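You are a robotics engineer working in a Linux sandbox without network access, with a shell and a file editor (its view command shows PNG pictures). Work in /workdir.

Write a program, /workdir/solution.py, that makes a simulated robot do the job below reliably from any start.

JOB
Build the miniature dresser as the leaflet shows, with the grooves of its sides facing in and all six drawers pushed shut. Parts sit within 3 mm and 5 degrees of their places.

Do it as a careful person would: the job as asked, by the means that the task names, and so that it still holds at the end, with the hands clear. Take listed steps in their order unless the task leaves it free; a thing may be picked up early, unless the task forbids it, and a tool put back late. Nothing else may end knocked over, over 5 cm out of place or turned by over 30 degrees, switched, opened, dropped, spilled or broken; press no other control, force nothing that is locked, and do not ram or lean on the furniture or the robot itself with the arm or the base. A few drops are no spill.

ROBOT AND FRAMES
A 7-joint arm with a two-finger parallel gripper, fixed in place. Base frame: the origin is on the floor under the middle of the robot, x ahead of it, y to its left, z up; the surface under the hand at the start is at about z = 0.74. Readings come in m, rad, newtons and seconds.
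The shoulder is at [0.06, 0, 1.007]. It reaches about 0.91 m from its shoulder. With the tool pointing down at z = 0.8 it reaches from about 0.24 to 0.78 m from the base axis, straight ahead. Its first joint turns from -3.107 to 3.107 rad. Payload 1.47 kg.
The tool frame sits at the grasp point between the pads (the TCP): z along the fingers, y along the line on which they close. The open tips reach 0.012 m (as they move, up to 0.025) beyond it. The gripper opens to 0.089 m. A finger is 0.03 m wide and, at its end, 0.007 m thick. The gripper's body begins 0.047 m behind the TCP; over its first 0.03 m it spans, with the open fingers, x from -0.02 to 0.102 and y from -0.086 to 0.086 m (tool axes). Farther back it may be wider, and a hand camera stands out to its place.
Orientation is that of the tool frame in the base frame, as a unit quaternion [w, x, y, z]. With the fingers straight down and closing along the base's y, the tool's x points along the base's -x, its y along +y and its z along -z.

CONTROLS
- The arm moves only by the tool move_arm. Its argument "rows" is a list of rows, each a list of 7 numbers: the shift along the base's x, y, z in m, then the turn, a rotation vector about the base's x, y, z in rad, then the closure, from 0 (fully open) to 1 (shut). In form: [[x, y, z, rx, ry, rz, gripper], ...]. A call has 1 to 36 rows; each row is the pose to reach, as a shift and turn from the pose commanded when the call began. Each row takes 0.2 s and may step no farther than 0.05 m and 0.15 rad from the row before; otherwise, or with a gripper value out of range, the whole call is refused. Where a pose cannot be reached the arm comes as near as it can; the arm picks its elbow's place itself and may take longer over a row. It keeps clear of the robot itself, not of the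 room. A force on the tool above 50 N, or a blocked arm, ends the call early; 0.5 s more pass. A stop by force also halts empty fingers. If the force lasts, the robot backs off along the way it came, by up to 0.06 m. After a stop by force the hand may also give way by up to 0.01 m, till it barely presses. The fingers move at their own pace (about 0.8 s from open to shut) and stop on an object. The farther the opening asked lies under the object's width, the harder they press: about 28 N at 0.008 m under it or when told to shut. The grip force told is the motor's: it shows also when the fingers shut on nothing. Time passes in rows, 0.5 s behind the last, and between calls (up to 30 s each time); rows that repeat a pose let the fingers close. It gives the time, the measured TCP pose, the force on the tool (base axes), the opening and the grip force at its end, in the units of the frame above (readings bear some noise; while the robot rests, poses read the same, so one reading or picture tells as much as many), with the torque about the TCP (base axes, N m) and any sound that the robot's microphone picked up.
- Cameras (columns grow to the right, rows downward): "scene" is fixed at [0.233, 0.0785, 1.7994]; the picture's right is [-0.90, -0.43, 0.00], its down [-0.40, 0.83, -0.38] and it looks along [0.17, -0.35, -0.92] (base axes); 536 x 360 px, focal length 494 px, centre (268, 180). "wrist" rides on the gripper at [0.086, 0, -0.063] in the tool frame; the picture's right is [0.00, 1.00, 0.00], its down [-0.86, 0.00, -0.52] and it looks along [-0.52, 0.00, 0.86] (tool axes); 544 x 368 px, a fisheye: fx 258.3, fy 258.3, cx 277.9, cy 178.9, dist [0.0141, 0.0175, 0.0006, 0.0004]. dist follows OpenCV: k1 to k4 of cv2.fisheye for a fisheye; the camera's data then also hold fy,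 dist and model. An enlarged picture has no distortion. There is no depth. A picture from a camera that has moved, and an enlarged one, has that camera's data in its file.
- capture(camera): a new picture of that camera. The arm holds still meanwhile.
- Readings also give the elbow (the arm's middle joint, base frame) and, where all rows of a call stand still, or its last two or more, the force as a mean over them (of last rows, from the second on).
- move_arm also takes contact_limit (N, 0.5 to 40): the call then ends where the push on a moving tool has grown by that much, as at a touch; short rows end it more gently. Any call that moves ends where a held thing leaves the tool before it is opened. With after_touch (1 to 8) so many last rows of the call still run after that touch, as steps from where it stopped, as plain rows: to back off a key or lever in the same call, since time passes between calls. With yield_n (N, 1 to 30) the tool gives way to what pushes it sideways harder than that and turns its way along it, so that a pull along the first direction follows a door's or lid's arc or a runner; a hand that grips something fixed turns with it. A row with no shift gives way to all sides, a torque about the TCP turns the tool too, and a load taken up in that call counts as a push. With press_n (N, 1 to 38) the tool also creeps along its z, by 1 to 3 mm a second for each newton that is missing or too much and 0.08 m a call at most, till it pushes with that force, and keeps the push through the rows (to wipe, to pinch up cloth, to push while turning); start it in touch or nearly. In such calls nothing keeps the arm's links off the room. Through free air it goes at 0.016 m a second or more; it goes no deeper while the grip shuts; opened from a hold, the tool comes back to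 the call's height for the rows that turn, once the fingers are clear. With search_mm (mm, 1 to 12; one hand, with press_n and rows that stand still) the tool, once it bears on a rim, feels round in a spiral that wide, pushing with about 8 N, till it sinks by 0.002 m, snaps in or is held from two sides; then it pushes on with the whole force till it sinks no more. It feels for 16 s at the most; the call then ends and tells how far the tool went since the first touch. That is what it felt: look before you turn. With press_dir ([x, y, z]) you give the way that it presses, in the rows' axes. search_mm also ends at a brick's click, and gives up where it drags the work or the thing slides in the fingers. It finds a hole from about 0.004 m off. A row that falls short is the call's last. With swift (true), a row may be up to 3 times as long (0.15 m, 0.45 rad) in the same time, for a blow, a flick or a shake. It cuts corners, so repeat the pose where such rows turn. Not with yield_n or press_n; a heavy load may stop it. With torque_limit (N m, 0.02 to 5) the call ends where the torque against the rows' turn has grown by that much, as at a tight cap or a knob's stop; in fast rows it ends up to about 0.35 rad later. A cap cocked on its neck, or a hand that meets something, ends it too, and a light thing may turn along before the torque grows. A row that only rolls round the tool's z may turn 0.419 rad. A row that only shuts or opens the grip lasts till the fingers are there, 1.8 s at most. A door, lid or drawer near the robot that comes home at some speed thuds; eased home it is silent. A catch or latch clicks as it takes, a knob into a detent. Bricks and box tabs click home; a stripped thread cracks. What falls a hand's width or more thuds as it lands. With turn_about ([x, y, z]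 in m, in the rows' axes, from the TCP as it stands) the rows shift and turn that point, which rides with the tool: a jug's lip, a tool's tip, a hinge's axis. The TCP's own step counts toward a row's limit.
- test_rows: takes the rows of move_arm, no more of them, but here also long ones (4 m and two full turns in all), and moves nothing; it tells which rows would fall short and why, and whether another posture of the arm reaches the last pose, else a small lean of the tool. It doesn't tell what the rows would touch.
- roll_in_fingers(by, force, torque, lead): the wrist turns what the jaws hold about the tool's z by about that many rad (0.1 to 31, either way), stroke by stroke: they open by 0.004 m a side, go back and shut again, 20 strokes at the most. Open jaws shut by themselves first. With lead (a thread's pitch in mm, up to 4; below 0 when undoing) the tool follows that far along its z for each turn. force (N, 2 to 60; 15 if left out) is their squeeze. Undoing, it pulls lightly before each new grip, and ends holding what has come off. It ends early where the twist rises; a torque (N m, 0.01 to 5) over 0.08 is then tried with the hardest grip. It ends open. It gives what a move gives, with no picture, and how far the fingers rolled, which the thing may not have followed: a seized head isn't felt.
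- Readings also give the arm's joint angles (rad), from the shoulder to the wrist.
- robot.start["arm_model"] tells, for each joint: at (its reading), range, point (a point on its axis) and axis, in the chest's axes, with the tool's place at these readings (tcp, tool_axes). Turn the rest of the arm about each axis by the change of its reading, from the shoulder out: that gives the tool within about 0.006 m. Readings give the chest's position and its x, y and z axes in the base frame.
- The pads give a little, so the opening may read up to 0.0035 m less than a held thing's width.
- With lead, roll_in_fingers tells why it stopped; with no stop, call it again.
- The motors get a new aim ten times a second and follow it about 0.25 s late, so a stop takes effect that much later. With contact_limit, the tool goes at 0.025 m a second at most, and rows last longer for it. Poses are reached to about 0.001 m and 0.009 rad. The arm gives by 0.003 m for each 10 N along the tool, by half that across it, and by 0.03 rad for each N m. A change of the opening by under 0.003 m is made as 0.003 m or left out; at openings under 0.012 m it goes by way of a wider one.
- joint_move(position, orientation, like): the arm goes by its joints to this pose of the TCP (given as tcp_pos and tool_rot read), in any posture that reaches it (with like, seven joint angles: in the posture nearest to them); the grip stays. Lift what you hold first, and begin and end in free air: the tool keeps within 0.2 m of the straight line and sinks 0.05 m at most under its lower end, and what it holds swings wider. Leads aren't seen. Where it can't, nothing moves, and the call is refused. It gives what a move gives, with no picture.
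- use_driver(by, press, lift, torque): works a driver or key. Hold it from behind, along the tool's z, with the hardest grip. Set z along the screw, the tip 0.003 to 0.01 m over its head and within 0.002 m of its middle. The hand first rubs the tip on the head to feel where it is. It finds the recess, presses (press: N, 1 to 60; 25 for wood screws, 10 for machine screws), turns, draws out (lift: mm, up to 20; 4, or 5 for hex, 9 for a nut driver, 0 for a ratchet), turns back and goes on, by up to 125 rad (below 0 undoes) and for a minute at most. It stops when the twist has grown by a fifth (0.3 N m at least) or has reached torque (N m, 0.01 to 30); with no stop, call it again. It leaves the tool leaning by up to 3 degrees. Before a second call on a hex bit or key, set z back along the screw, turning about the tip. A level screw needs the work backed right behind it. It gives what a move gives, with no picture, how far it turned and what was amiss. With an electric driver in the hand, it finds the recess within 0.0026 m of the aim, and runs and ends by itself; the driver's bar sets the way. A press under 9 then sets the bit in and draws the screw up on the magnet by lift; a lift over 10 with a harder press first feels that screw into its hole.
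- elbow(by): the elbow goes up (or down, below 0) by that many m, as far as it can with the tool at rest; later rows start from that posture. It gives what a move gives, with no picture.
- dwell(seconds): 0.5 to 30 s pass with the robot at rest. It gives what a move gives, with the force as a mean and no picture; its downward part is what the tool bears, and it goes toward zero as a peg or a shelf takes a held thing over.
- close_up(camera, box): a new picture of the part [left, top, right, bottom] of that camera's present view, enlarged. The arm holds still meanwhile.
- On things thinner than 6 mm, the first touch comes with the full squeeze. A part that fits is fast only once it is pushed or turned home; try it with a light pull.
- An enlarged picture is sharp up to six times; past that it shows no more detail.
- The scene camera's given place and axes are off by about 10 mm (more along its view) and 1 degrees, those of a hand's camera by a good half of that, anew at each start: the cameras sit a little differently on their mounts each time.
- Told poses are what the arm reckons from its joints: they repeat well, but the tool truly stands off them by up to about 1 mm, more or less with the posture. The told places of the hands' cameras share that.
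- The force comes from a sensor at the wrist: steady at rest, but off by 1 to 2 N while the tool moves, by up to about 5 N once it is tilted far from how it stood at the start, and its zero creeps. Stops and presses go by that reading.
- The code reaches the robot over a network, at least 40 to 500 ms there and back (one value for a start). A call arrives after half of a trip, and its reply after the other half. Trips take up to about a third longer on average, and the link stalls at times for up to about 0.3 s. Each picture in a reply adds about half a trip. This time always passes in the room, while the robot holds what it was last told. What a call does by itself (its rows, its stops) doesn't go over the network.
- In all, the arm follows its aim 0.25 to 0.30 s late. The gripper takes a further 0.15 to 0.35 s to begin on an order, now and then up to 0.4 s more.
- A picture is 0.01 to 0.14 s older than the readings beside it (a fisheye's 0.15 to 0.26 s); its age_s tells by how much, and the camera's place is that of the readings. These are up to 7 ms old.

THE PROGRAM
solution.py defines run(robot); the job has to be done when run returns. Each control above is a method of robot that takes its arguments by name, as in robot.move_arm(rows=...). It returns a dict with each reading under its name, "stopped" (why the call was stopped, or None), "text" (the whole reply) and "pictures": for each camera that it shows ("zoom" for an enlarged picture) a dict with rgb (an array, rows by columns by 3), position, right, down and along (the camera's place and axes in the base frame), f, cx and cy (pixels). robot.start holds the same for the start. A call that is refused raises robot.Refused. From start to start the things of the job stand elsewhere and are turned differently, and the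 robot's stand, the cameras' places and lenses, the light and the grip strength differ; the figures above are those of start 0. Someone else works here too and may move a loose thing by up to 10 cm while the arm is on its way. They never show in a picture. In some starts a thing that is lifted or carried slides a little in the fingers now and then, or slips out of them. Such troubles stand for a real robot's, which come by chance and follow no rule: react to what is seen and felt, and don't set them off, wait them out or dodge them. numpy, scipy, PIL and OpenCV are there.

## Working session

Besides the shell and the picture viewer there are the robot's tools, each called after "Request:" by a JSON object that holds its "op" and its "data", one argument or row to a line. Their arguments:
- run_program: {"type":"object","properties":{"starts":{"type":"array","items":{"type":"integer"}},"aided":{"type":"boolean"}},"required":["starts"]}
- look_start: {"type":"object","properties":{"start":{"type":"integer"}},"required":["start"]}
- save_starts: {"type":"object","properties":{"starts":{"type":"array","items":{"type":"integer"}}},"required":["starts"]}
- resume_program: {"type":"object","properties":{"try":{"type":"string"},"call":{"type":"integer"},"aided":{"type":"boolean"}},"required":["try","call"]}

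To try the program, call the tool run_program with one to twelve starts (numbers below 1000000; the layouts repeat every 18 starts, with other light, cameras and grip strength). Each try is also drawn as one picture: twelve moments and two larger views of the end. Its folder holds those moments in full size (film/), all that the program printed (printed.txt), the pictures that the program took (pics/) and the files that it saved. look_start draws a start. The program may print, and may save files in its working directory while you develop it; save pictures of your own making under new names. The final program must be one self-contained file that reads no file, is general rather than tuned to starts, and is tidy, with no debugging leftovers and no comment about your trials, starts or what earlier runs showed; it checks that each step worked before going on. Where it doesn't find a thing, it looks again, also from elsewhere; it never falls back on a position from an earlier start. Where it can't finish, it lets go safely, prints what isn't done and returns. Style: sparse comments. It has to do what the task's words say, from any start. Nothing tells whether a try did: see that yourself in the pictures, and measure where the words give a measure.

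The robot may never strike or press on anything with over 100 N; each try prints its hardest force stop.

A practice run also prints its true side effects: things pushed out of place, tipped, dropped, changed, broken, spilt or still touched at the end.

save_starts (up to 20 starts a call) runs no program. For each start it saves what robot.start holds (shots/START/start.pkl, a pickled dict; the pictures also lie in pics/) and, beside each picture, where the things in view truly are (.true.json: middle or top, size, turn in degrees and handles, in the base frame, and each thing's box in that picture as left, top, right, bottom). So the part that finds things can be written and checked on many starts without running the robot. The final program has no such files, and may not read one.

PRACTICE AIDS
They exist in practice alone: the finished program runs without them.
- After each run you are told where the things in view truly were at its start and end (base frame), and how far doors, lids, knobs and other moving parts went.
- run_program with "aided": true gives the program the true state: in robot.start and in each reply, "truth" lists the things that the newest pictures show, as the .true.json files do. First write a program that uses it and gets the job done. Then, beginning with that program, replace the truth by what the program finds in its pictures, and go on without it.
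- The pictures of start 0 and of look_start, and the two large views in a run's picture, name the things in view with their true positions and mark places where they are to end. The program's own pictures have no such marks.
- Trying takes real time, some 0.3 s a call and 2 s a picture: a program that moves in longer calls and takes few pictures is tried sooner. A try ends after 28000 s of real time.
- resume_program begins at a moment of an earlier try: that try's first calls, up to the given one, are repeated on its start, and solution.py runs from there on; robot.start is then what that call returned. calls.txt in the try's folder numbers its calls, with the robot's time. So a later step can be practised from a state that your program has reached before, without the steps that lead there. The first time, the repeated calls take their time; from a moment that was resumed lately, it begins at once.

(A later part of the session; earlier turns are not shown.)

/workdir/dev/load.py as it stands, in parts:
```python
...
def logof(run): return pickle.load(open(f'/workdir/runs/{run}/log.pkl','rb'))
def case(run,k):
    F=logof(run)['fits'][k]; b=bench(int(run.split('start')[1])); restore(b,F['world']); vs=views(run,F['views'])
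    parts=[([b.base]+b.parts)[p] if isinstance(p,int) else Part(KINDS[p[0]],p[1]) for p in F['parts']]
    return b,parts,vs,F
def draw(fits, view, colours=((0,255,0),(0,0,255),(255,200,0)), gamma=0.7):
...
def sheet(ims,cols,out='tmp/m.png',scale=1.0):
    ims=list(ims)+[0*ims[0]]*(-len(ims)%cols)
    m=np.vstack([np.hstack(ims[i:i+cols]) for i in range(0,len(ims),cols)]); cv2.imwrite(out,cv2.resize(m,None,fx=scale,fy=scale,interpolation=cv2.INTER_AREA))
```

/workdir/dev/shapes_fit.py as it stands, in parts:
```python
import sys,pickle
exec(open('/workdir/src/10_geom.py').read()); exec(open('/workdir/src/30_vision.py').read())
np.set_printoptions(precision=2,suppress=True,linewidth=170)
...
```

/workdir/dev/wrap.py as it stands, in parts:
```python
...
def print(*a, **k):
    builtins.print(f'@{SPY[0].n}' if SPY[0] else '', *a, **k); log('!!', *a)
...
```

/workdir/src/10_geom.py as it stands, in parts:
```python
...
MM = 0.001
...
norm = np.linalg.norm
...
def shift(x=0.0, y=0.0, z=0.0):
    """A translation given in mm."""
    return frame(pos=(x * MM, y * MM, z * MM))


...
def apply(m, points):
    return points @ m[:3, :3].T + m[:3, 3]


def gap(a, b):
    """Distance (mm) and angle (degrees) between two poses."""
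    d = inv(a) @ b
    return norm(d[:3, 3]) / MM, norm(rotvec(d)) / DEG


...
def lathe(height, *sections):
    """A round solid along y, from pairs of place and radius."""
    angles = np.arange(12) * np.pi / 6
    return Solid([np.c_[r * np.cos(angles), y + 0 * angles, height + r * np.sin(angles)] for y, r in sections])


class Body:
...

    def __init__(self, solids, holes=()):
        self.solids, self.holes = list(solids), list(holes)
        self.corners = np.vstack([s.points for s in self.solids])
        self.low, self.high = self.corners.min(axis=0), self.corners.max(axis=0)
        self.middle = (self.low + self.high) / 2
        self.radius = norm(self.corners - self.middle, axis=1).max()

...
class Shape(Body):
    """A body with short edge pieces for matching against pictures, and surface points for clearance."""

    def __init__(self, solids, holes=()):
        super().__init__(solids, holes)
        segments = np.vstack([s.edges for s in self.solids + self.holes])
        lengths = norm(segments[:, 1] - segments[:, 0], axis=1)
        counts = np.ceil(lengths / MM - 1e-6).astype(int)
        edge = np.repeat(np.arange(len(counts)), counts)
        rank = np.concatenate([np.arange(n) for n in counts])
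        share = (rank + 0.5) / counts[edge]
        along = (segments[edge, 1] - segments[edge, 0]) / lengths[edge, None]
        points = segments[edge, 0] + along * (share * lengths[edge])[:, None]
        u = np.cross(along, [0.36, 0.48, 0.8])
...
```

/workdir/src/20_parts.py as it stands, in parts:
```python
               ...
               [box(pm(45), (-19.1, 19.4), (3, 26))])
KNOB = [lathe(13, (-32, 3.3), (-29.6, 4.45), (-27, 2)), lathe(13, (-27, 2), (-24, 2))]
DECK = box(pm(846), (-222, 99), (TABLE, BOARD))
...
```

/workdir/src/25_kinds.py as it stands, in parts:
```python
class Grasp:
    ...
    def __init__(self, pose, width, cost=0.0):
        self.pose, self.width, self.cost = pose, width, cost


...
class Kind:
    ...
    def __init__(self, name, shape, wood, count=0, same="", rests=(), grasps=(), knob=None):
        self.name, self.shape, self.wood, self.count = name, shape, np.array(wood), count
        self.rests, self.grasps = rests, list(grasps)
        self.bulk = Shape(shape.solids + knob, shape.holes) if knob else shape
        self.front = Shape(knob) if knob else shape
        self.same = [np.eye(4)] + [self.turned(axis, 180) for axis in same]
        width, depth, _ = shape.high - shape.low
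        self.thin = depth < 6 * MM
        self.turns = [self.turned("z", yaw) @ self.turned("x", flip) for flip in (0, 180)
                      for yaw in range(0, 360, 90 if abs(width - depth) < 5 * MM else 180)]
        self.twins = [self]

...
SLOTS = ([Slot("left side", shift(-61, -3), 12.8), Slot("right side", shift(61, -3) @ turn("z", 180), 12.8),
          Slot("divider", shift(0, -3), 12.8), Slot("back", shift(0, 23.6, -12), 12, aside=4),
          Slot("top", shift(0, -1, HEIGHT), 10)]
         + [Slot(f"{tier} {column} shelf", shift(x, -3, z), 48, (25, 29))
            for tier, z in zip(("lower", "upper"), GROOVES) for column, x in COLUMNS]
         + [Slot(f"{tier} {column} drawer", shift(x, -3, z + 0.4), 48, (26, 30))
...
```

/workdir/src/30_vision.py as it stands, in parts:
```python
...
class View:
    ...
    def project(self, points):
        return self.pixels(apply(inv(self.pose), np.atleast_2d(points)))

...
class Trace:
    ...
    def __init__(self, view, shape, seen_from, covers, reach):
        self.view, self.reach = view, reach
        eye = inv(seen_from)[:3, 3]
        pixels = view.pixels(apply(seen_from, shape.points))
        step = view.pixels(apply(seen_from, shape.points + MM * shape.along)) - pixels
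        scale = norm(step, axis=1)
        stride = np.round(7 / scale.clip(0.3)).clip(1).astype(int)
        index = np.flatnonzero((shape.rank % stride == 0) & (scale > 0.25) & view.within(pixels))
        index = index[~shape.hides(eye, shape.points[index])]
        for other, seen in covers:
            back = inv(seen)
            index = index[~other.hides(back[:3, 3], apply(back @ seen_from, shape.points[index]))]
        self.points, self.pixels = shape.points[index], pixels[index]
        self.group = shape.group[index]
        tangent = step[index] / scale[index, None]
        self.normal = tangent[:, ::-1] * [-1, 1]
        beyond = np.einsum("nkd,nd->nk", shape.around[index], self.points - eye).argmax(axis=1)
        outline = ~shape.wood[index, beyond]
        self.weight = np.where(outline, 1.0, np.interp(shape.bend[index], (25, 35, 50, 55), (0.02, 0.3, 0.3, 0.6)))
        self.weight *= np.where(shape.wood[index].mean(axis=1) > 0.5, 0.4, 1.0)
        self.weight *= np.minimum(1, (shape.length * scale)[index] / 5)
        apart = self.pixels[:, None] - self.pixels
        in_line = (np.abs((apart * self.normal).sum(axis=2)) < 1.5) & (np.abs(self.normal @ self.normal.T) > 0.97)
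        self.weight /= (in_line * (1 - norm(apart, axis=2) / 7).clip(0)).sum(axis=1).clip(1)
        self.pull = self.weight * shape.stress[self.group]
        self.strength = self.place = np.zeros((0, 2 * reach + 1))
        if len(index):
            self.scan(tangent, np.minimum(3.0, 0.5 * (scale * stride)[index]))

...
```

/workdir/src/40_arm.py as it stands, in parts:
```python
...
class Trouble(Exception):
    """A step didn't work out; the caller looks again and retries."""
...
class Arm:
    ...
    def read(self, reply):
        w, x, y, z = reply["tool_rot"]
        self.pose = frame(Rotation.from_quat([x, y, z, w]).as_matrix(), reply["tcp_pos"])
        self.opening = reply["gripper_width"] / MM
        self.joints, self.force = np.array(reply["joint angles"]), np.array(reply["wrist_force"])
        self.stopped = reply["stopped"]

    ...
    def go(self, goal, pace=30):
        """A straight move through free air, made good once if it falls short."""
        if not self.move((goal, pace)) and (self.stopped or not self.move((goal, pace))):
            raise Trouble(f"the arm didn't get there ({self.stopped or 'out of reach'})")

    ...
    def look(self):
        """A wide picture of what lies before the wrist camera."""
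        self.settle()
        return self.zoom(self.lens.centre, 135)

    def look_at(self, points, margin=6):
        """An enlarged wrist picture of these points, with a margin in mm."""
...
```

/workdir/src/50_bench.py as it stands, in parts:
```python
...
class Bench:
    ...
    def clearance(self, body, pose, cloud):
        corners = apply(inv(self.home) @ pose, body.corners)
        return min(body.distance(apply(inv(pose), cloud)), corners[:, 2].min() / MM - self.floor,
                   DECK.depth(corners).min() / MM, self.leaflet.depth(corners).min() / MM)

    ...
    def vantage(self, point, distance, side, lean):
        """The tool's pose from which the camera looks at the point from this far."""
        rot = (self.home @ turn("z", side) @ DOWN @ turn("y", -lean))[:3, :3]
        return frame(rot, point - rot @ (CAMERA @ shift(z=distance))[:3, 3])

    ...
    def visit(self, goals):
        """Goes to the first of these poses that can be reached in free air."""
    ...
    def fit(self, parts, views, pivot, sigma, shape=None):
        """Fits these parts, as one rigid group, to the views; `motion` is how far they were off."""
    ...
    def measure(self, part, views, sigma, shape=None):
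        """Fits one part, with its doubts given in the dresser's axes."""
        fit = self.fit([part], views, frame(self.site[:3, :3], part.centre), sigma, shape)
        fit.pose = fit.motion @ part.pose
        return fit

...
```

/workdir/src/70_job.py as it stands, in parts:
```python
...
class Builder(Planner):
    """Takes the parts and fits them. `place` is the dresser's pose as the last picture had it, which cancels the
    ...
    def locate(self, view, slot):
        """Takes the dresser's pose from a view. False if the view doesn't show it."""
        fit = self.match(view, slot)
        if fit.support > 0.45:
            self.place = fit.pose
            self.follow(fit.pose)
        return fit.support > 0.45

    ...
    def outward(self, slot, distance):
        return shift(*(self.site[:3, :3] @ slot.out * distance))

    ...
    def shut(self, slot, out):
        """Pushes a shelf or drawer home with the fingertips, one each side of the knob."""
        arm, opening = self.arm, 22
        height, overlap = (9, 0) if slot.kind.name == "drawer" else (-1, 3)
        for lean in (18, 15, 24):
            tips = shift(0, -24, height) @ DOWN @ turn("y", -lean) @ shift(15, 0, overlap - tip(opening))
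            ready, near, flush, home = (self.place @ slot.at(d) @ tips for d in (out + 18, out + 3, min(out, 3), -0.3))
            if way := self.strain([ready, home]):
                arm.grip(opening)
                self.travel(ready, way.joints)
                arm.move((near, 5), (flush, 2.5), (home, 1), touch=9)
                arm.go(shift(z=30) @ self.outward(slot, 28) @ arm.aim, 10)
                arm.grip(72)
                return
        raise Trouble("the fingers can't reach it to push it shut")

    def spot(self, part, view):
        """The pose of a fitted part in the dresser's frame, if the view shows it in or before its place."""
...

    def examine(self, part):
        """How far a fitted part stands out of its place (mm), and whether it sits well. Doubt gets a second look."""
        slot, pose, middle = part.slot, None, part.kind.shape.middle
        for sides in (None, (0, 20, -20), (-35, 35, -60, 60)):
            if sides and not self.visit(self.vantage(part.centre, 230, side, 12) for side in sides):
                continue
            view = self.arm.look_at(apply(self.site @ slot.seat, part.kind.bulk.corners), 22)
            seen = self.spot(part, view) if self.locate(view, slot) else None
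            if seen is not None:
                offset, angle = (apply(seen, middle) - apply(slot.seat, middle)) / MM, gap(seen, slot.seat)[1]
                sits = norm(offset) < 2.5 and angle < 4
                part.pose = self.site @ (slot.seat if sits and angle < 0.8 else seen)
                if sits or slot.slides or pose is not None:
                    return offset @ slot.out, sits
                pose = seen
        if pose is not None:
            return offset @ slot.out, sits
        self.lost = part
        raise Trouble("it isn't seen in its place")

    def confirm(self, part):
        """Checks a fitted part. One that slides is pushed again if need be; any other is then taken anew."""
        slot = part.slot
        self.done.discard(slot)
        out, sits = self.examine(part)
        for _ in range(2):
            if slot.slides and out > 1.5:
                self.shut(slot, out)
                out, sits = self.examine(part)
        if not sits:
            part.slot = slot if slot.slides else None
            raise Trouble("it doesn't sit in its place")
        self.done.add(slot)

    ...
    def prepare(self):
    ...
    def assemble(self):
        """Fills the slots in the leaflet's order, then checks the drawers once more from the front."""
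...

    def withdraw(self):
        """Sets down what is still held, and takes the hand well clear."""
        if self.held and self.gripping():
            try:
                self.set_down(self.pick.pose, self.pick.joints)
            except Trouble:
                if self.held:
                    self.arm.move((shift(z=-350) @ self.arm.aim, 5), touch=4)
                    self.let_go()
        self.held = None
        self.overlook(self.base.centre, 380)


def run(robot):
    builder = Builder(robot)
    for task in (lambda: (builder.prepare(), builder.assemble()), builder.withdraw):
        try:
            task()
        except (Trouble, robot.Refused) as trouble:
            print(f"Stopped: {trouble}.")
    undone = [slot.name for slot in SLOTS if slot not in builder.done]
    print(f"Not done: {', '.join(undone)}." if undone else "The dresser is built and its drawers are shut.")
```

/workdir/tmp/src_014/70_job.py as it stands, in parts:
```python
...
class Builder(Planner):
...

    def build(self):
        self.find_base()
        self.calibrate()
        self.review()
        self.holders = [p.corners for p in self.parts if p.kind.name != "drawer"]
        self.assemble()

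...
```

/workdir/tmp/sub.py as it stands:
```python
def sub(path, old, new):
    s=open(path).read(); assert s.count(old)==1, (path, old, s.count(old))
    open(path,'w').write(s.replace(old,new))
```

View /workdir/tmp/m.png

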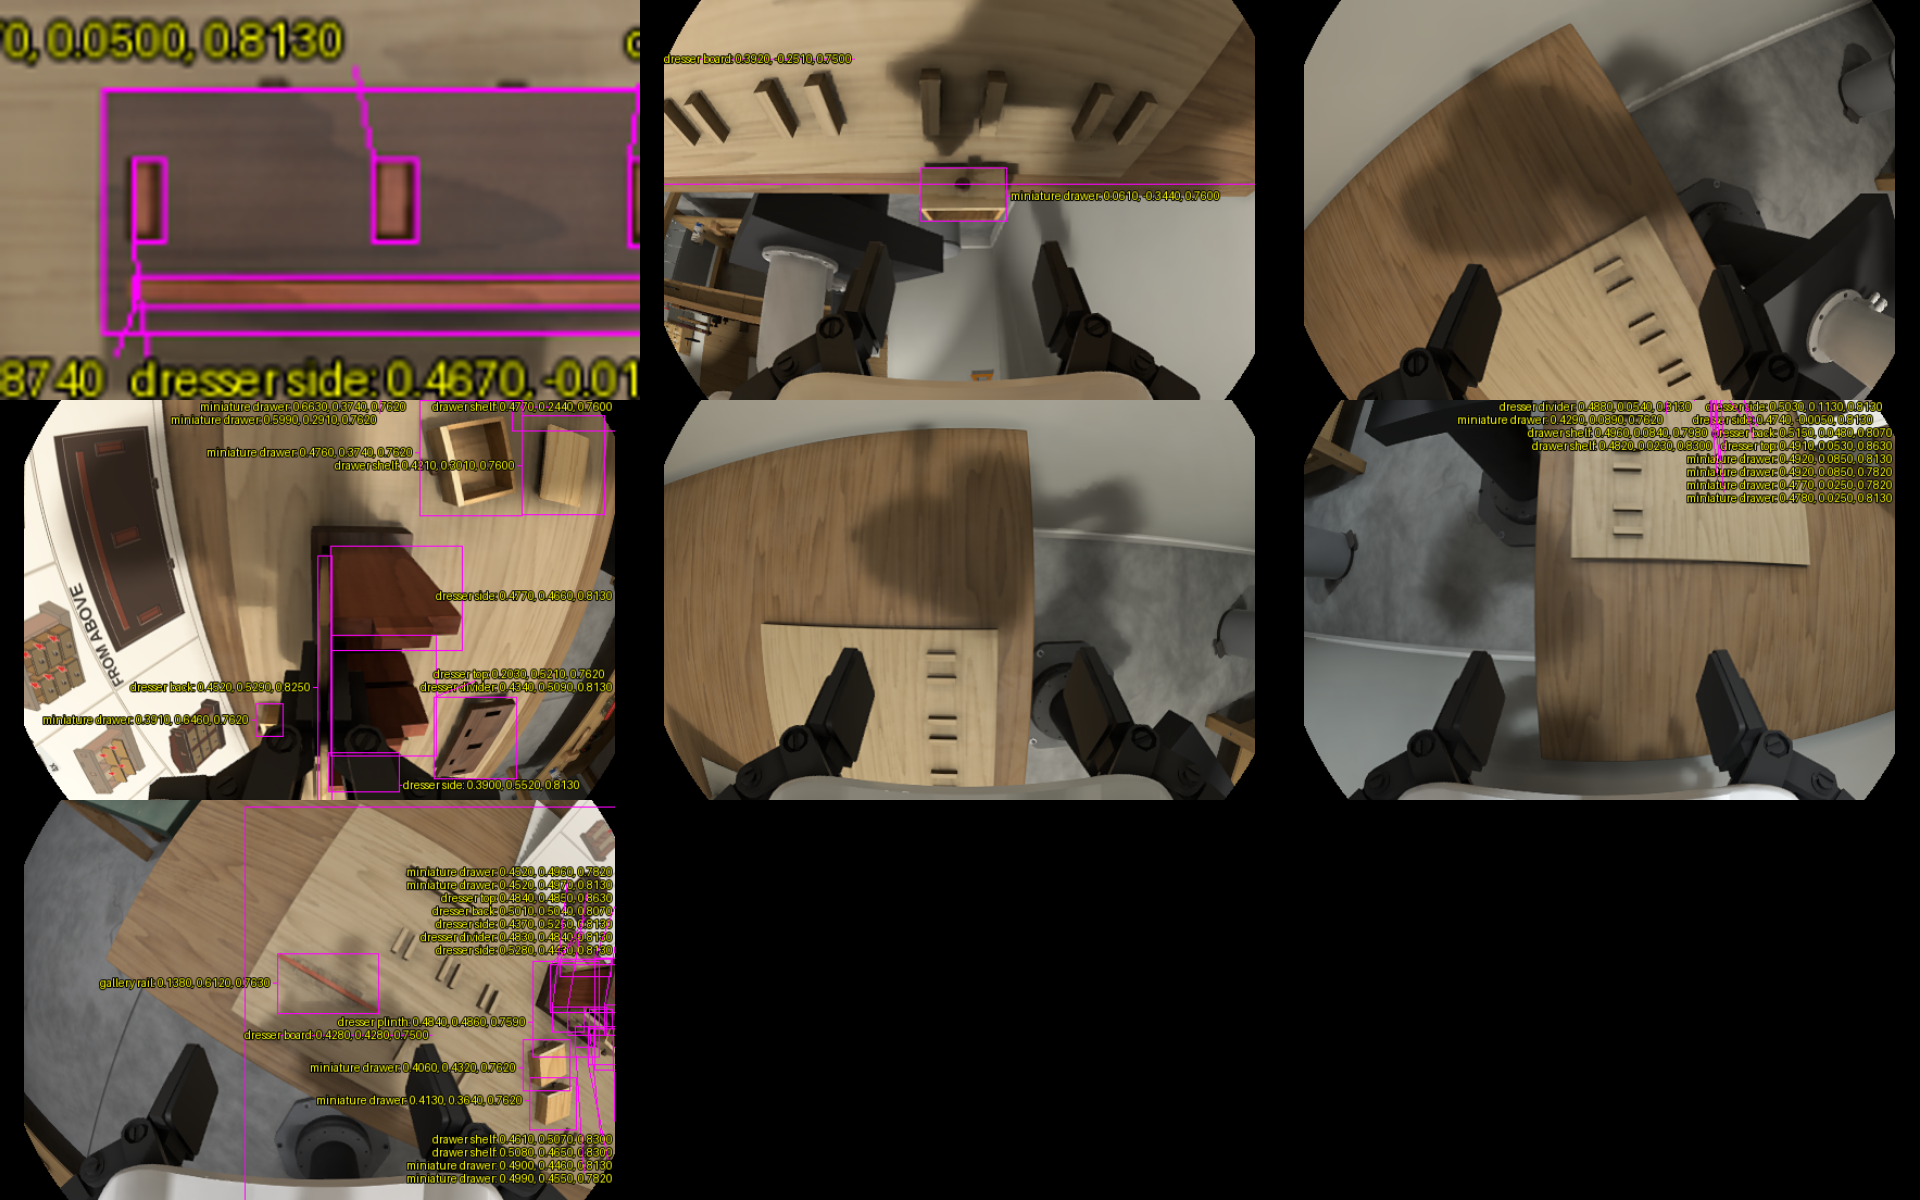

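```bash
cd /workdir && cat tmp/sub.py && python3 - <<'E'
from tmp.sub import sub
sub('src/10_geom.py','''    def __init__(self, solids, holes=()):
        super().__init__(solids, holes)
        segments''','''    def __init__(self, solids, holes=(), creases=1.0):
        super().__init__(solids, holes)
        self.creases = creases
        segments''')
sub('src/10_geom.py','''    """A body with short edge pieces for matching against pictures, and surface points for clearance."""
''','''    """A body with short edge pieces for matching against pictures, and surface points for clearance.

    `creases` tells how much the edges inside its outline count.
    """
''')
sub('src/30_vision.py','''        self.weight = np.where(outline, 1.0, np.interp(shape.bend[index], (25, 35, 50, 55), (0.02, 0.3, 0.3, 0.6)))
''','''        crease = shape.creases * np.interp(shape.bend[index], (25, 35, 50, 55), (0.02, 0.3, 0.3, 0.6))
        self.weight = np.where(outline, 1.0, crease)
''')
sub('src/25_kinds.py','Shape(knob) if knob','Shape(knob, creases=0.05) if knob')
E
./mk.sh dev/wrap.py; cat > tmp/t.py <<'E'
from dev.load import *
run='017_start61'
pos=[];neg=[]
for k,F in logof(run)['fits'].items():
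    if F['shape']=='front' or (F['sigma'][1]==4 and F['sigma'][0]==0.4):
        b,parts,vs,F=case(run,k); p=parts[0]
        if p.kind.name!='drawer': continue
        f=b.fit(parts,vs,F['pivot'],F['sigma'],p.kind.front); pos.append((k,round(f.support,2),round(f.d[1]/MM,1),f.count))
        was=p.pose
        for off in ((10,0,0),(-14,0,0),(0,0,9),(0,-20,0),(0,15,0)):
            p.pose=was@shift(*off); f=b.measure(p,vs,F['sigma'],p.kind.front); neg.append((off,round(f.support,2),round(f.d[1]/MM)))
print(pos); print(sorted(neg,key=lambda n:-n[1])[:40])
E
python3 tmp/t.py
```

```text
def sub(path, old, new):
    s=open(path).read(); assert s.count(old)==1, (path, old, s.count(old))
    open(path,'w').write(s.replace(old,new))
1843 solution.py
 [(96, 0.49, np.float64(-0.2), 60), (110, 0.53, np.float64(-0.7), 61), (123, 0.51, np.float64(0.2), 60), (151, 0.53, np.float64(-0.3), 60), (156, 0.47, np.float64(0.1), 75), (168, 0.59, np.float64(0.1), 60), (183, 0.57, np.float64(-0.4), 60), (200, 0.43, np.float64(0.1), 80), (203, 0.43, np.float64(-0.0), 80), (206, 0.45, np.float64(0.7), 76), (209, 0.51, np.float64(-0.1), 60), (214, 0.5, np.float64(0.1), 75), (219, 0.47, np.float64(0.9), 52), (230, 0.0, np.float64(0.0), 0), (233, 0.51, np.float64(0.0), 58), (236, 0.47, np.float64(0.0), 59), (239, 0.0, np.float64(0.0), 0), (242, 0.75, np.float64(-0.5), 72), (244, 0.0, np.float64(0.0), 0)]
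 [((0, 0, 9), 0.81, -7), ((0, 0, 9), 0.79, -7), ((0, 0, 9), 0.63, -7), ((0, 0, 9), 0.57, -7), ((0, -20, 0), 0.34, -1), ((0, -20, 0), 0.34, 0), ((0, -20, 0), 0.3, 4), ((10, 0, 0), 0.29, -4), ((0, -20, 0), 0.27, -3), ((0, -20, 0), 0.26, -2), ((0, 15, 0), 0.25, 11), ((0, 15, 0), 0.24, 11), ((-14, 0, 0), 0.24, -8), ((0, -20, 0), 0.23, -2), ((0, -20, 0), 0.22, 5), ((0, 0, 9), 0.21, 5), ((-14, 0, 0), 0.2, -10), ((0, -20, 0), 0.2, 5), ((0, 15, 0), 0.2, -2), ((0, -20, 0), 0.19, -2), ((0, -20, 0), 0.19, -3), ((0, -20, 0), 0.19, 3), ((-14, 0, 0), 0.19, -10), ((0, 15, 0), 0.19, -2), ((-14, 0, 0), 0.19, -8), ((0, 0, 9), 0.18, 9), ((0, -20, 0), 0.18, -3), ((-14, 0, 0), 0.18, -7), ((0, -20, 0), 0.18, -9), ((-14, 0, 0), 0.18, 0), ((0, -20, 0), 0.18, -5), ((-14, 0, 0), 0.17, 3), ((-14, 0, 0), 0.17, 1), ((0, 0, 9), 0.16, 8), ((10, 0, 0), 0.16, -4), ((10, 0, 0), 0.16, -2), ((-14, 0, 0), 0.16, 0), ((10, 0, 0), 0.16, -10), ((10, 0, 0), 0.16, -10), ((0, -20, 0), 0.16, -9)]
```

```bash
cd /workdir && cat > tmp/t.py <<'E'
from dev.load import *
run='017_start61'
C=[case(run,k) for k in (96,110,123,156,168,200,203,206,214,219,242)]
def score(P):
    y0,r0,y1,r1,y2,r2=P
    sh=Shape([lathe(13,(y0,r0),(y1,r1),(y2,r2)),lathe(13,(y2,r2),(-24,r2))],creases=0.3)
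    return [b.fit(parts,vs,F['pivot'],(0.3,0.5,0.25,0.3,0.3,0.3),sh) for b,parts,vs,F in C]
P=np.array([-32,3.3,-29.6,4.45,-27,2.0]); best=np.mean([f.support for f in score(P)]); print(best)
for step in (0.3,0.3,0.15,0.1):
    for i in range(6):
        for s in (step,-step):
            Q=P.copy(); Q[i]+=s; v=np.mean([f.support for f in score(Q)])
            if v>best: best,P=v,Q; break
    print(P,best)
fs=score(P); print([round(f.support,2) for f in fs])
ims=[]
for f,(b,parts,vs,F) in zip(fs,C):
    im=draw([f],vs[0]); c=vs[0].project(apply(f.motion@parts[0].pose,np.array([0,-28,13])*MM))[0].astype(int)
    raw=(255*(np.ascontiguousarray(vs[0].rgb[...,::-1])/255)**0.6).astype(np.uint8)
    for m in (raw,im): ims.append(cv2.resize(m[c[1]-40:c[1]+40,c[0]-40:c[0]+40],None,fx=3,fy=3,interpolation=cv2.INTER_CUBIC))
sheet(ims,6)
E
time python3 tmp/t.py
```

```text
 0.4743659239626694
 [-32.3    3.6  -29.6    4.45 -26.7    2.  ] 0.669733798543808
 [-32.6    3.6  -29.6    4.45 -26.4    2.  ] 0.6783853916781138
 [-32.45   3.6  -29.6    4.6  -26.25   2.  ] 0.7010090907424882
 [-32.35   3.6  -29.7    4.6  -26.15   2.1 ] 0.7340258073064162
 [0.7, 0.69, 0.76, 0.78, 0.76, 0.74, 0.76, 0.68, 0.79, 0.59, 0.82]
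real	0m16.392s
user	0m31.558s
sys	0m0.119s
```

View /workdir/tmp/m.png

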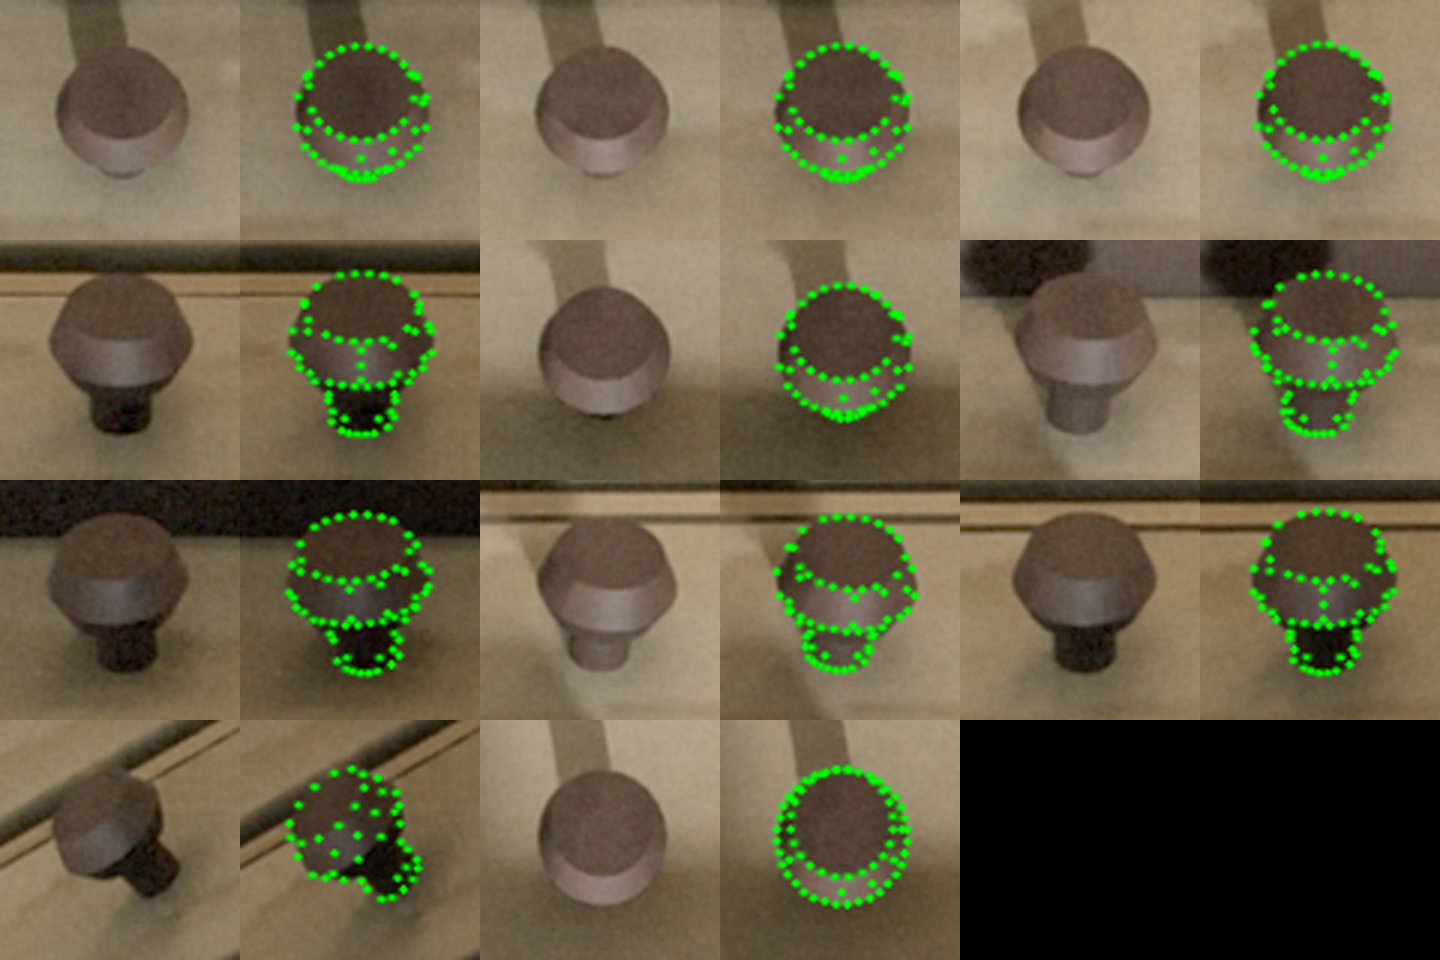

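```bash
cd /workdir && cat > tmp/t.py <<'E'
from dev.load import *
run='017_start61'
C=[case(run,k) for k in (96,110,123,151,156,168,183,200,203,206,209,214,219,233,236,242)]
for cr in (1,0.3,0.05):
    sh=Shape([lathe(13,(-32.2,3.6),(-29.6,4.6),(-26.3,2.1)),lathe(13,(-26.3,2.1),(-24,2.1))],creases=cr)
    fs=[b.fit(parts,vs,F['pivot'],F['sigma'],sh) for b,parts,vs,F in C]
    print(cr,[f'{f.support:.2f}/{f.d[1]/MM:.1f}' for f in fs])
    neg=[]
    for b,parts,vs,F in C:
        p=parts[0]; was=p.pose
        for off in ((10,0,0),(-14,0,0),(0,-20,0),(0,15,0)):
            p.pose=was@shift(*off); neg.append(round(b.measure(p,vs,F['sigma'],sh).support,2))
        p.pose=was
    print(sorted(neg)[-8:])
E
time python3 tmp/t.py
```

```text
 1 ['0.68/-0.3', '0.66/-0.1', '0.73/0.7', '0.75/0.2', '0.69/0.2', '0.74/0.3', '0.69/0.0', '0.64/-0.1', '0.62/-0.0', '0.63/0.5', '0.68/0.6', '0.68/0.5', '0.62/0.8', '0.70/0.6', '0.69/0.6', '0.76/-0.2']
 [0.23, 0.24, 0.24, 0.25, 0.25, 0.28, 0.32, 0.76]
 0.3 ['0.72/-0.3', '0.68/-0.1', '0.80/0.7', '0.79/0.3', '0.75/0.3', '0.79/0.4', '0.72/0.1', '0.69/-0.0', '0.69/-0.0', '0.69/0.6', '0.73/0.6', '0.76/0.5', '0.69/0.8', '0.74/0.7', '0.73/0.7', '0.82/-0.1']
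 [0.24, 0.25, 0.25, 0.25, 0.26, 0.26, 0.31, 0.34]
 0.05 ['0.75/-0.3', '0.70/-0.1', '0.83/0.7', '0.81/0.3', '0.81/0.3', '0.81/0.4', '0.73/0.1', '0.73/-0.0', '0.72/0.0', '0.73/0.6', '0.75/0.6', '0.81/0.5', '0.73/0.9', '0.76/0.7', '0.76/0.7', '0.85/-0.1']
 [0.23, 0.26, 0.26, 0.26, 0.27, 0.28, 0.35, 0.37]
real	0m12.296s
user	0m23.387s
sys	0m0.108s
```

```bash
cd /workdir && python3 - <<'E'
from tmp.sub import sub
sub('src/10_geom.py','''    def __init__(self, solids, holes=(), creases=1.0):
        super().__init__(solids, holes)
        self.creases = creases
        segments''','''    def __init__(self, solids, holes=()):
        super().__init__(solids, holes)
        segments''')
sub('src/10_geom.py','''    """A body with short edge pieces for matching against pictures, and surface points for clearance.

    `creases` tells how much the edges inside its outline count.
    """
''','''    """A body with short edge pieces for matching against pictures, and surface points for clearance."""
''')
sub('src/30_vision.py','''        crease = shape.creases * np.interp(shape.bend[index], (25, 35, 50, 55), (0.02, 0.3, 0.3, 0.6))
        self.weight = np.where(outline, 1.0, crease)
''','''        self.weight = np.where(outline, 1.0, np.interp(shape.bend[index], (25, 35, 50, 55), (0.02, 0.3, 0.3, 0.6)))
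''')
sub('src/25_kinds.py','Shape(knob, creases=0.05) if knob','Shape(knob) if knob')
sub('src/20_parts.py','KNOB = [lathe(13, (-32, 3.3), (-29.6, 4.45), (-27, 2)), lathe(13, (-27, 2), (-24, 2))]',
 'KNOB = [lathe(13, (-32.2, 3.6), (-29.6, 4.6), (-26.3, 2.1)), lathe(13, (-26.3, 2.1), (-24, 2.1))]')
s=open('src/70_job.py').read()
a=s.index('    def examine(self, part):'); b=s.index('    def confirm(self, part):')
s=s[:a]+'''    def examine(self, part):
        """How far a fitted part stands out of its place (mm), and whether it sits well. Doubt gets a second look."""
        slot, middle, verdicts = part.slot, part.kind.shape.middle, []
        for sides in ((), (0, 20, -20), (-35, 35, -60, 60)):
            if sides and not self.visit(self.vantage(part.centre, 230, side, 12) for side in sides):
                continue
            view = self.arm.look_at(apply(self.site @ slot.seat, part.kind.bulk.corners), 22)
            seen = self.spot(part, view) if self.locate(view, slot) else None
            if seen is not None:
                offset, angle = (apply(seen, middle) - apply(slot.seat, middle)) / MM, gap(seen, slot.seat)[1]
                out = offset @ slot.out
                sits = -3.2 < out < 2.3 and norm(offset - out * slot.out) < 2.5 and angle < 4
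                part.pose = self.site @ (slot.seat if sits and angle < 0.8 else seen)
                verdicts.append((out, sits))
                if sits or slot.slides or len(verdicts) > 1:
                    break
        if not verdicts:
            self.lost = part
            raise Trouble("it isn't seen in its place")
        return verdicts[-1]

'''+s[b:]
a=s.index('def run(robot):')
s=s[:a]+'''def run(robot):
    builder = Builder(robot)
    for task in (builder.build, builder.withdraw):
        try:
            task()
        except (Trouble, robot.Refused) as trouble:
            print(f"Stopped: {trouble}.")
    undone = [slot.name for slot in SLOTS if slot not in builder.done]
    print(f"Not done: {', '.join(undone)}." if undone else "The dresser is built and its drawers are shut.")
'''
open('src/70_job.py','w').write(s)
sub('src/70_job.py','''    def withdraw(self):''','''    def build(self):
        self.prepare()
        self.assemble()

    def withdraw(self):''')
sub('src/70_job.py','''        height, overlap = (9, 0) if slot.kind.name == "drawer" else (-1, 3)''','''        height, overlap, end = (9, 0, 0) if slot.kind.name == "drawer" else (-1, 3, 0.3)''')
sub('src/70_job.py','min(out, 3), -0.3))','min(out, 3), end))')
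sub('src/70_job.py','arm.go(shift(z=30) @ self.outward(slot, 28) @ arm.aim, 10)','arm.go(shift(z=42) @ self.outward(slot, 28) @ arm.aim, 10)')
E
./mk.sh dev/wrap.py
```

```text
1843 solution.py
```

Request:
{"op": "run_program", "data": {
  "starts": [72,75,78,81,84,87]
}}

```text
start 72: the program ran to its end; ended at 1187 s after 618 calls; force stops 0; side effects: none; picture: runs/018_start72/film.png
truly, at the start (base frame, m): dresser side middle [0.506, -0.152, 0.805], turned -135.0 degrees; dresser divider middle [0.552, -0.106, 0.805], turned -135.0 degrees; dresser side middle [0.597, -0.06, 0.805], turned 45.0 degrees; dresser back middle [0.652, -0.129, 0.8], turned -135.0 degrees; dresser top middle [0.45, -0.062, 0.762], turned -135.0 degrees; gallery rail middle [0.576, 0.039, 0.763], turned -135.0 degrees; drawer shelf middle [0.23, -0.279, 0.76], turned -135.0 degrees; drawer shelf middle [0.173, -0.336, 0.76], turned -135.0 degrees; drawer shelf middle [0.117, -0.392, 0.76], turned -135.0 degrees; drawer shelf middle [0.06, -0.449, 0.76], turned -135.0 degrees; miniature drawer middle [0.336, -0.493, 0.762], turned -139.0 degrees; miniature drawer middle [0.061, -0.344, 0.76], turned 50.0 degrees; miniature drawer middle [0.2, -0.603, 0.762], turned 15.0 degrees; miniature drawer middle [0.545, -0.204, 0.762], turned 136.0 degrees; miniature drawer middle [0.23, -0.419, 0.762], turned -150.0 degrees; miniature drawer middle [0.094, -0.533, 0.762], turned -85.0 degrees
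truly, at the end (base frame, m): dresser side middle [0.484, -0.256, 0.813], turned -136.0 degrees; dresser divider middle [0.44, -0.298, 0.813], turned -136.0 degrees; dresser side middle [0.395, -0.34, 0.813], turned 44.0 degrees; dresser top middle [0.441, -0.299, 0.863], turned -136.0 degrees; gallery rail middle [0.454, -0.313, 0.874], turned -136.0 degrees; drawer shelf middle [0.464, -0.278, 0.83], turned 44.0 degrees; drawer shelf middle [0.418, -0.32, 0.798], turned 44.0 degrees; drawer shelf middle [0.463, -0.277, 0.798], turned 44.0 degrees; drawer shelf middle [0.419, -0.321, 0.83], turned 44.0 degrees; miniature drawer middle [0.459, -0.273, 0.845], turned -136.0 degrees; miniature drawer middle [0.459, -0.273, 0.782], turned -136.0 degrees; miniature drawer middle [0.415, -0.316, 0.813], turned -136.0 degrees; miniature drawer middle [0.415, -0.316, 0.782], turned -136.0 degrees; miniature drawer middle [0.414, -0.316, 0.845], turned -136.0 degrees; miniature drawer middle [0.459, -0.273, 0.813], turned -136.0 degrees; dresser plinth middle [0.441, -0.3, 0.759], turned -136.0 degrees
@614 drift [-0.47  6.74] -1.3
@618 The dresser is built and its drawers are shut.
@618 t 1186.6

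start 75: the program ran to its end; ended at 1087 s after 658 calls; force stops 0; side effects: none; picture: runs/018_start75/film.png
truly, at the start (base frame, m): dresser side middle [0.117, 0.612, 0.805], turned -45.0 degrees; dresser divider middle [0.071, 0.658, 0.805], turned -45.0 degrees; dresser side middle [0.025, 0.704, 0.805], turned 135.0 degrees; dresser back middle [0.094, 0.758, 0.8], turned -45.0 degrees; dresser top middle [0.026, 0.556, 0.762], turned -45.0 degrees; gallery rail middle [-0.074, 0.682, 0.763], turned -45.0 degrees; drawer shelf middle [0.244, 0.336, 0.76], turned -45.0 degrees; drawer shelf middle [0.301, 0.279, 0.76], turned -45.0 degrees; drawer shelf middle [0.357, 0.223, 0.76], turned -45.0 degrees; drawer shelf middle [0.414, 0.166, 0.76], turned -45.0 degrees; miniature drawer middle [0.378, 0.476, 0.762], turned 28.0 degrees; miniature drawer middle [0.142, 0.395, 0.762], turned -156.0 degrees; miniature drawer middle [0.459, 0.387, 0.762], turned 20.0 degrees; miniature drawer middle [0.216, 0.256, 0.76], turned 33.0 degrees; miniature drawer middle [0.397, 0.326, 0.762], turned -45.0 degrees; miniature drawer middle [0.546, 0.238, 0.762], turned -20.0 degrees
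truly, at the end (base frame, m): dresser side middle [0.218, 0.584, 0.813], turned -46.0 degrees; dresser divider middle [0.26, 0.541, 0.813], turned -45.0 degrees; dresser side middle [0.303, 0.497, 0.813], turned 135.0 degrees; dresser top middle [0.262, 0.542, 0.863], turned -45.0 degrees; gallery rail middle [0.276, 0.556, 0.874], turned -45.0 degrees; drawer shelf middle [0.283, 0.519, 0.798], turned 135.0 degrees; drawer shelf middle [0.241, 0.565, 0.83], turned 135.0 degrees; drawer shelf middle [0.24, 0.563, 0.798], turned 135.0 degrees; drawer shelf middle [0.284, 0.521, 0.83], turned 135.0 degrees; miniature drawer middle [0.236, 0.56, 0.813], turned -45.0 degrees; miniature drawer middle [0.236, 0.56, 0.782], turned -45.0 degrees; miniature drawer middle [0.236, 0.561, 0.845], turned -45.0 degrees; miniature drawer middle [0.28, 0.516, 0.845], turned -45.0 degrees; miniature drawer middle [0.279, 0.516, 0.813], turned -45.0 degrees; miniature drawer middle [0.28, 0.516, 0.782], turned -45.0 degrees; dresser plinth middle [0.262, 0.543, 0.759], turned -45.0 degrees
@656 drift [1.11 1.95] -0.4
@657 The dresser is built and its drawers are shut.
@657 t 1087.1

start 78: the program ran to its end; ended at 1183 s after 666 calls; force stops 0; side effects: none; picture: runs/018_start78/film.png
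truly, at the start (base frame, m): dresser side middle [0.258, 0.541, 0.805], turned -45.0 degrees; dresser divider middle [0.212, 0.587, 0.805], turned -45.0 degrees; dresser side middle [0.166, 0.633, 0.805], turned 135.0 degrees; dresser back middle [0.235, 0.687, 0.8], turned -45.0 degrees; dresser top middle [0.168, 0.486, 0.762], turned -45.0 degrees; gallery rail middle [0.067, 0.612, 0.763], turned -45.0 degrees; drawer shelf middle [0.385, 0.265, 0.76], turned -45.0 degrees; drawer shelf middle [0.442, 0.209, 0.76], turned -45.0 degrees; drawer shelf middle [0.499, 0.152, 0.76], turned -45.0 degrees; drawer shelf middle [0.555, 0.095, 0.76], turned -45.0 degrees; miniature drawer middle [0.285, 0.32, 0.762], turned -104.0 degrees; miniature drawer middle [0.535, 0.409, 0.762], turned -166.0 degrees; miniature drawer middle [0.728, 0.236, 0.762], turned -51.0 degrees; miniature drawer middle [0.443, 0.303, 0.762], turned 55.0 degrees; miniature drawer middle [0.556, 0.285, 0.762], turned -88.0 degrees; miniature drawer middle [0.581, 0.195, 0.762], turned 134.0 degrees
truly, at the end (base frame, m): dresser side middle [0.361, 0.517, 0.813], turned -45.0 degrees; dresser divider middle [0.405, 0.474, 0.813], turned -45.0 degrees; dresser side middle [0.448, 0.431, 0.813], turned 135.0 degrees; dresser top middle [0.406, 0.476, 0.863], turned -45.0 degrees; gallery rail middle [0.42, 0.489, 0.874], turned -45.0 degrees; drawer shelf middle [0.428, 0.454, 0.83], turned 135.0 degrees; drawer shelf middle [0.384, 0.498, 0.83], turned 135.0 degrees; drawer shelf middle [0.428, 0.453, 0.798], turned 135.0 degrees; drawer shelf middle [0.384, 0.497, 0.798], turned 135.0 degrees; miniature drawer middle [0.423, 0.449, 0.782], turned -45.0 degrees; miniature drawer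 middle [0.424, 0.449, 0.845], turned -45.0 degrees; miniature drawer middle [0.379, 0.493, 0.845], turned -45.0 degrees; miniature drawer middle [0.423, 0.449, 0.813], turned -45.0 degrees; miniature drawer middle [0.379, 0.493, 0.782], turned -45.0 degrees; miniature drawer middle [0.379, 0.493, 0.813], turned -45.0 degrees; dresser plinth middle [0.407, 0.476, 0.759], turned -45.0 degrees
@411 bottom right drawer: the drawer isn't where it was
@574 make room upper right drawer
@664 drift [0.69 6.76] 0.1
@666 The dresser is built and its drawers are shut.
@666 t 1182.7

start 81: the program ran to its end; ended at 1273 s after 749 calls; force stops 0; side effects: none; picture: runs/018_start81/film.png
truly, at the start (base frame, m): dresser side middle [0.223, 0.576, 0.805], turned -45.0 degrees; dresser divider middle [0.177, 0.622, 0.805], turned -45.0 degrees; dresser side middle [0.131, 0.668, 0.805], turned 135.0 degrees; dresser back middle [0.2, 0.723, 0.8], turned -45.0 degrees; dresser top middle [0.132, 0.521, 0.762], turned -45.0 degrees; gallery rail middle [0.032, 0.647, 0.763], turned -45.0 degrees; drawer shelf middle [0.35, 0.301, 0.76], turned -45.0 degrees; drawer shelf middle [0.407, 0.244, 0.76], turned -45.0 degrees; drawer shelf middle [0.463, 0.187, 0.76], turned -45.0 degrees; drawer shelf middle [0.52, 0.131, 0.76], turned -45.0 degrees; miniature drawer middle [0.452, 0.379, 0.762], turned -38.0 degrees; miniature drawer middle [0.419, 0.144, 0.762], turned -135.0 degrees; miniature drawer middle [0.642, 0.387, 0.759], turned 80.0 degrees; miniature drawer middle [0.314, 0.636, 0.762], turned -81.0 degrees; miniature drawer middle [0.5, 0.323, 0.762], turned -124.0 degrees; miniature drawer middle [0.603, 0.19, 0.762], turned 147.0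 degrees
truly, at the end (base frame, m): dresser side middle [0.32, 0.55, 0.813], turned -45.0 degrees; dresser divider middle [0.363, 0.507, 0.813], turned -45.0 degrees; dresser side middle [0.406, 0.464, 0.813], turned 135.0 degrees; dresser top middle [0.365, 0.508, 0.863], turned -45.0 degrees; gallery rail middle [0.378, 0.522, 0.874], turned -45.0 degrees; drawer shelf middle [0.343, 0.531, 0.83], turned 135.0 degrees; drawer shelf middle [0.386, 0.486, 0.798], turned 135.0 degrees; drawer shelf middle [0.342, 0.53, 0.798], turned 135.0 degrees; drawer shelf middle [0.387, 0.487, 0.83], turned 135.0 degrees; miniature drawer middle [0.338, 0.526, 0.845], turned -46.0 degrees; miniature drawer middle [0.338, 0.525, 0.782], turned -46.0 degrees; miniature drawer middle [0.382, 0.482, 0.845], turned -46.0 degrees; miniature drawer middle [0.338, 0.526, 0.813], turned -46.0 degrees; miniature drawer middle [0.381, 0.481, 0.782], turned -46.0 degrees; miniature drawer middle [0.381, 0.482, 0.813], turned -46.0 degrees; dresser plinth middle [0.365, 0.509, 0.759], turned -45.0 degrees
@606 make room upper right drawer
@748 drift [-1.64  0.63] -0.2
@749 The dresser is built and its drawers are shut.
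@749 t 1272.5

start 84: the program ran to its end; ended at 1414 s after 761 calls; force stops 0; side effects: none; picture: runs/018_start84/film.png
truly, at the start (base frame, m): dresser side middle [0.187, 0.541, 0.805], turned -45.0 degrees; dresser divider middle [0.141, 0.587, 0.805], turned -45.0 degrees; dresser side middle [0.095, 0.633, 0.805], turned 135.0 degrees; dresser back middle [0.164, 0.687, 0.8], turned -45.0 degrees; dresser top middle [0.097, 0.486, 0.762], turned -45.0 degrees; gallery rail middle [-0.004, 0.612, 0.763], turned -45.0 degrees; drawer shelf middle [0.315, 0.265, 0.76], turned -45.0 degrees; drawer shelf middle [0.371, 0.209, 0.76], turned -45.0 degrees; drawer shelf middle [0.428, 0.152, 0.76], turned -45.0 degrees; drawer shelf middle [0.484, 0.095, 0.76], turned -45.0 degrees; miniature drawer middle [0.425, 0.258, 0.762], turned -168.0 degrees; miniature drawer middle [0.523, 0.292, 0.762], turned 119.0 degrees; miniature drawer middle [0.635, 0.316, 0.761], turned 168.0 degrees; miniature drawer middle [0.394, 0.364, 0.762], turned 50.0 degrees; miniature drawer middle [0.675, 0.218, 0.762], turned -158.0 degrees; miniature drawer middle [0.6, 0.178, 0.762], turned 117.0 degrees
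truly, at the end (base frame, m): dresser side middle [0.373, 0.429, 0.813], turned 136.0 degrees; dresser divider middle [0.33, 0.471, 0.813], turned -45.0 degrees; dresser side middle [0.286, 0.514, 0.813], turned -45.0 degrees; dresser top middle [0.331, 0.473, 0.863], turned -44.0 degrees; gallery rail middle [0.344, 0.487, 0.874], turned -44.0 degrees; drawer shelf middle [0.309, 0.495, 0.83], turned 136.0 degrees; drawer shelf middle [0.353, 0.45, 0.798], turned 136.0 degrees; drawer shelf middle [0.308, 0.494, 0.798], turned -44.0 degrees; drawer shelf middle [0.353, 0.452, 0.83], turned 136.0 degrees; miniature drawer middle [0.305, 0.491, 0.813], turned -45.0 degrees; miniature drawer middle [0.349, 0.448, 0.813], turned -45.0 degrees; miniature drawer middle [0.349, 0.447, 0.845], turned -45.0 degrees; miniature drawer middle [0.305, 0.491, 0.845], turned -45.0 degrees; miniature drawer middle [0.349, 0.446, 0.782], turned -45.0 degrees; miniature drawer middle [0.305, 0.49, 0.782], turned -45.0 degrees; dresser plinth middle [0.332, 0.473, 0.759], turned -44.0 degrees
@149 left side: the side isn't where it was
@334 lower right shelf: the arm didn't get there (stopped in row 5: the held thing left the tool; the commanded pose is now the measured one)
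@467 bottom left drawer: the drawer isn't where it was
@649 make room upper right drawer
@655 upper right drawer: the drawer isn't where it was
@669 make room upper right drawer
@760 drift [0.35 1.3 ] 0.5
@761 The dresser is built and its drawers are shut.
@761 t 1414.2

start 87: the program ran to its end; ended at 928 s after 579 calls; force stops 0; side effects: none; picture: runs/018_start87/film.png
truly, at the start (base frame, m): dresser side middle [0.329, 0.541, 0.805], turned -45.0 degrees; dresser divider middle [0.283, 0.587, 0.805], turned -45.0 degrees; dresser side middle [0.237, 0.633, 0.805], turned 135.0 degrees; dresser back middle [0.306, 0.687, 0.8], turned -45.0 degrees; dresser top middle [0.238, 0.486, 0.762], turned -45.0 degrees; gallery rail middle [0.138, 0.612, 0.763], turned -45.0 degrees; drawer shelf middle [0.456, 0.265, 0.76], turned -45.0 degrees; drawer shelf middle [0.513, 0.209, 0.76], turned -45.0 degrees; drawer shelf middle [0.569, 0.152, 0.76], turned -45.0 degrees; drawer shelf middle [0.626, 0.095, 0.76], turned -45.0 degrees; miniature drawer middle [0.628, 0.391, 0.762], turned 141.0 degrees; miniature drawer middle [0.512, 0.344, 0.762], turned -133.0 degrees; miniature drawer middle [0.775, 0.292, 0.762], turned -144.0 degrees; miniature drawer middle [0.321, 0.369, 0.762], turned -72.0 degrees; miniature drawer middle [0.602, 0.273, 0.762], turned -59.0 degrees; miniature drawer middle [0.737, 0.177, 0.762], turned 36.0 degrees
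truly, at the end (base frame, m): dresser side middle [0.42, 0.508, 0.825], turned -45.0 degrees; dresser divider middle [0.466, 0.474, 0.82], turned -42.0 degrees; dresser side middle [0.52, 0.429, 0.813], turned 136.0 degrees; dresser back middle [0.494, 0.492, 0.807], turned -44.0 degrees; dresser top middle [0.568, 0.522, 0.752], turned -47.0 degrees; gallery rail middle [0.138, 0.612, 0.763], turned -45.0 degrees; drawer shelf middle [0.496, 0.447, 0.832], turned 138.0 degrees; drawer shelf middle [0.401, 0.466, 0.751], turned 143.0 degrees; drawer shelf middle [0.448, 0.488, 0.84], turned 138.0 degrees; drawer shelf middle [0.495, 0.453, 0.771], turned 136.0 degrees; miniature drawer middle [0.628, 0.391, 0.762], turned 141.0 degrees; miniature drawer middle [0.512, 0.344, 0.762], turned -133.0 degrees; miniature drawer middle [0.32, 0.37, 0.762], turned -72.0 degrees; miniature drawer middle [0.572, 0.245, 0.762], turned -106.0 degrees; dresser plinth middle [0.477, 0.475, 0.759], turned -44.0 degrees; dresser leaflet middle [0.653, 0.616, 0.873], turned -45.0 degrees
@394 bottom left drawer: the dresser isn't where it was
@428 bottom left drawer: the dresser isn't where it was
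@462 bottom left drawer: the dresser isn't where it was
@499 bottom left drawer: the dresser isn't where it was
@536 bottom left drawer: the dresser isn't where it was
@574 bottom left drawer: the dresser isn't where it was
@576 bottom left drawer: the arm was stopped (the held thing left the tool; the commanded pose is now the measured one)
@576 Stopped: the bottom left drawer couldn't be fitted.
@576 drift [0.62 6.67] 0.1
@579 Not done: bottom left drawer, bottom right drawer, middle left drawer, middle right drawer, upper left drawer, upper right drawer, rail.
@579 t 928.2
```

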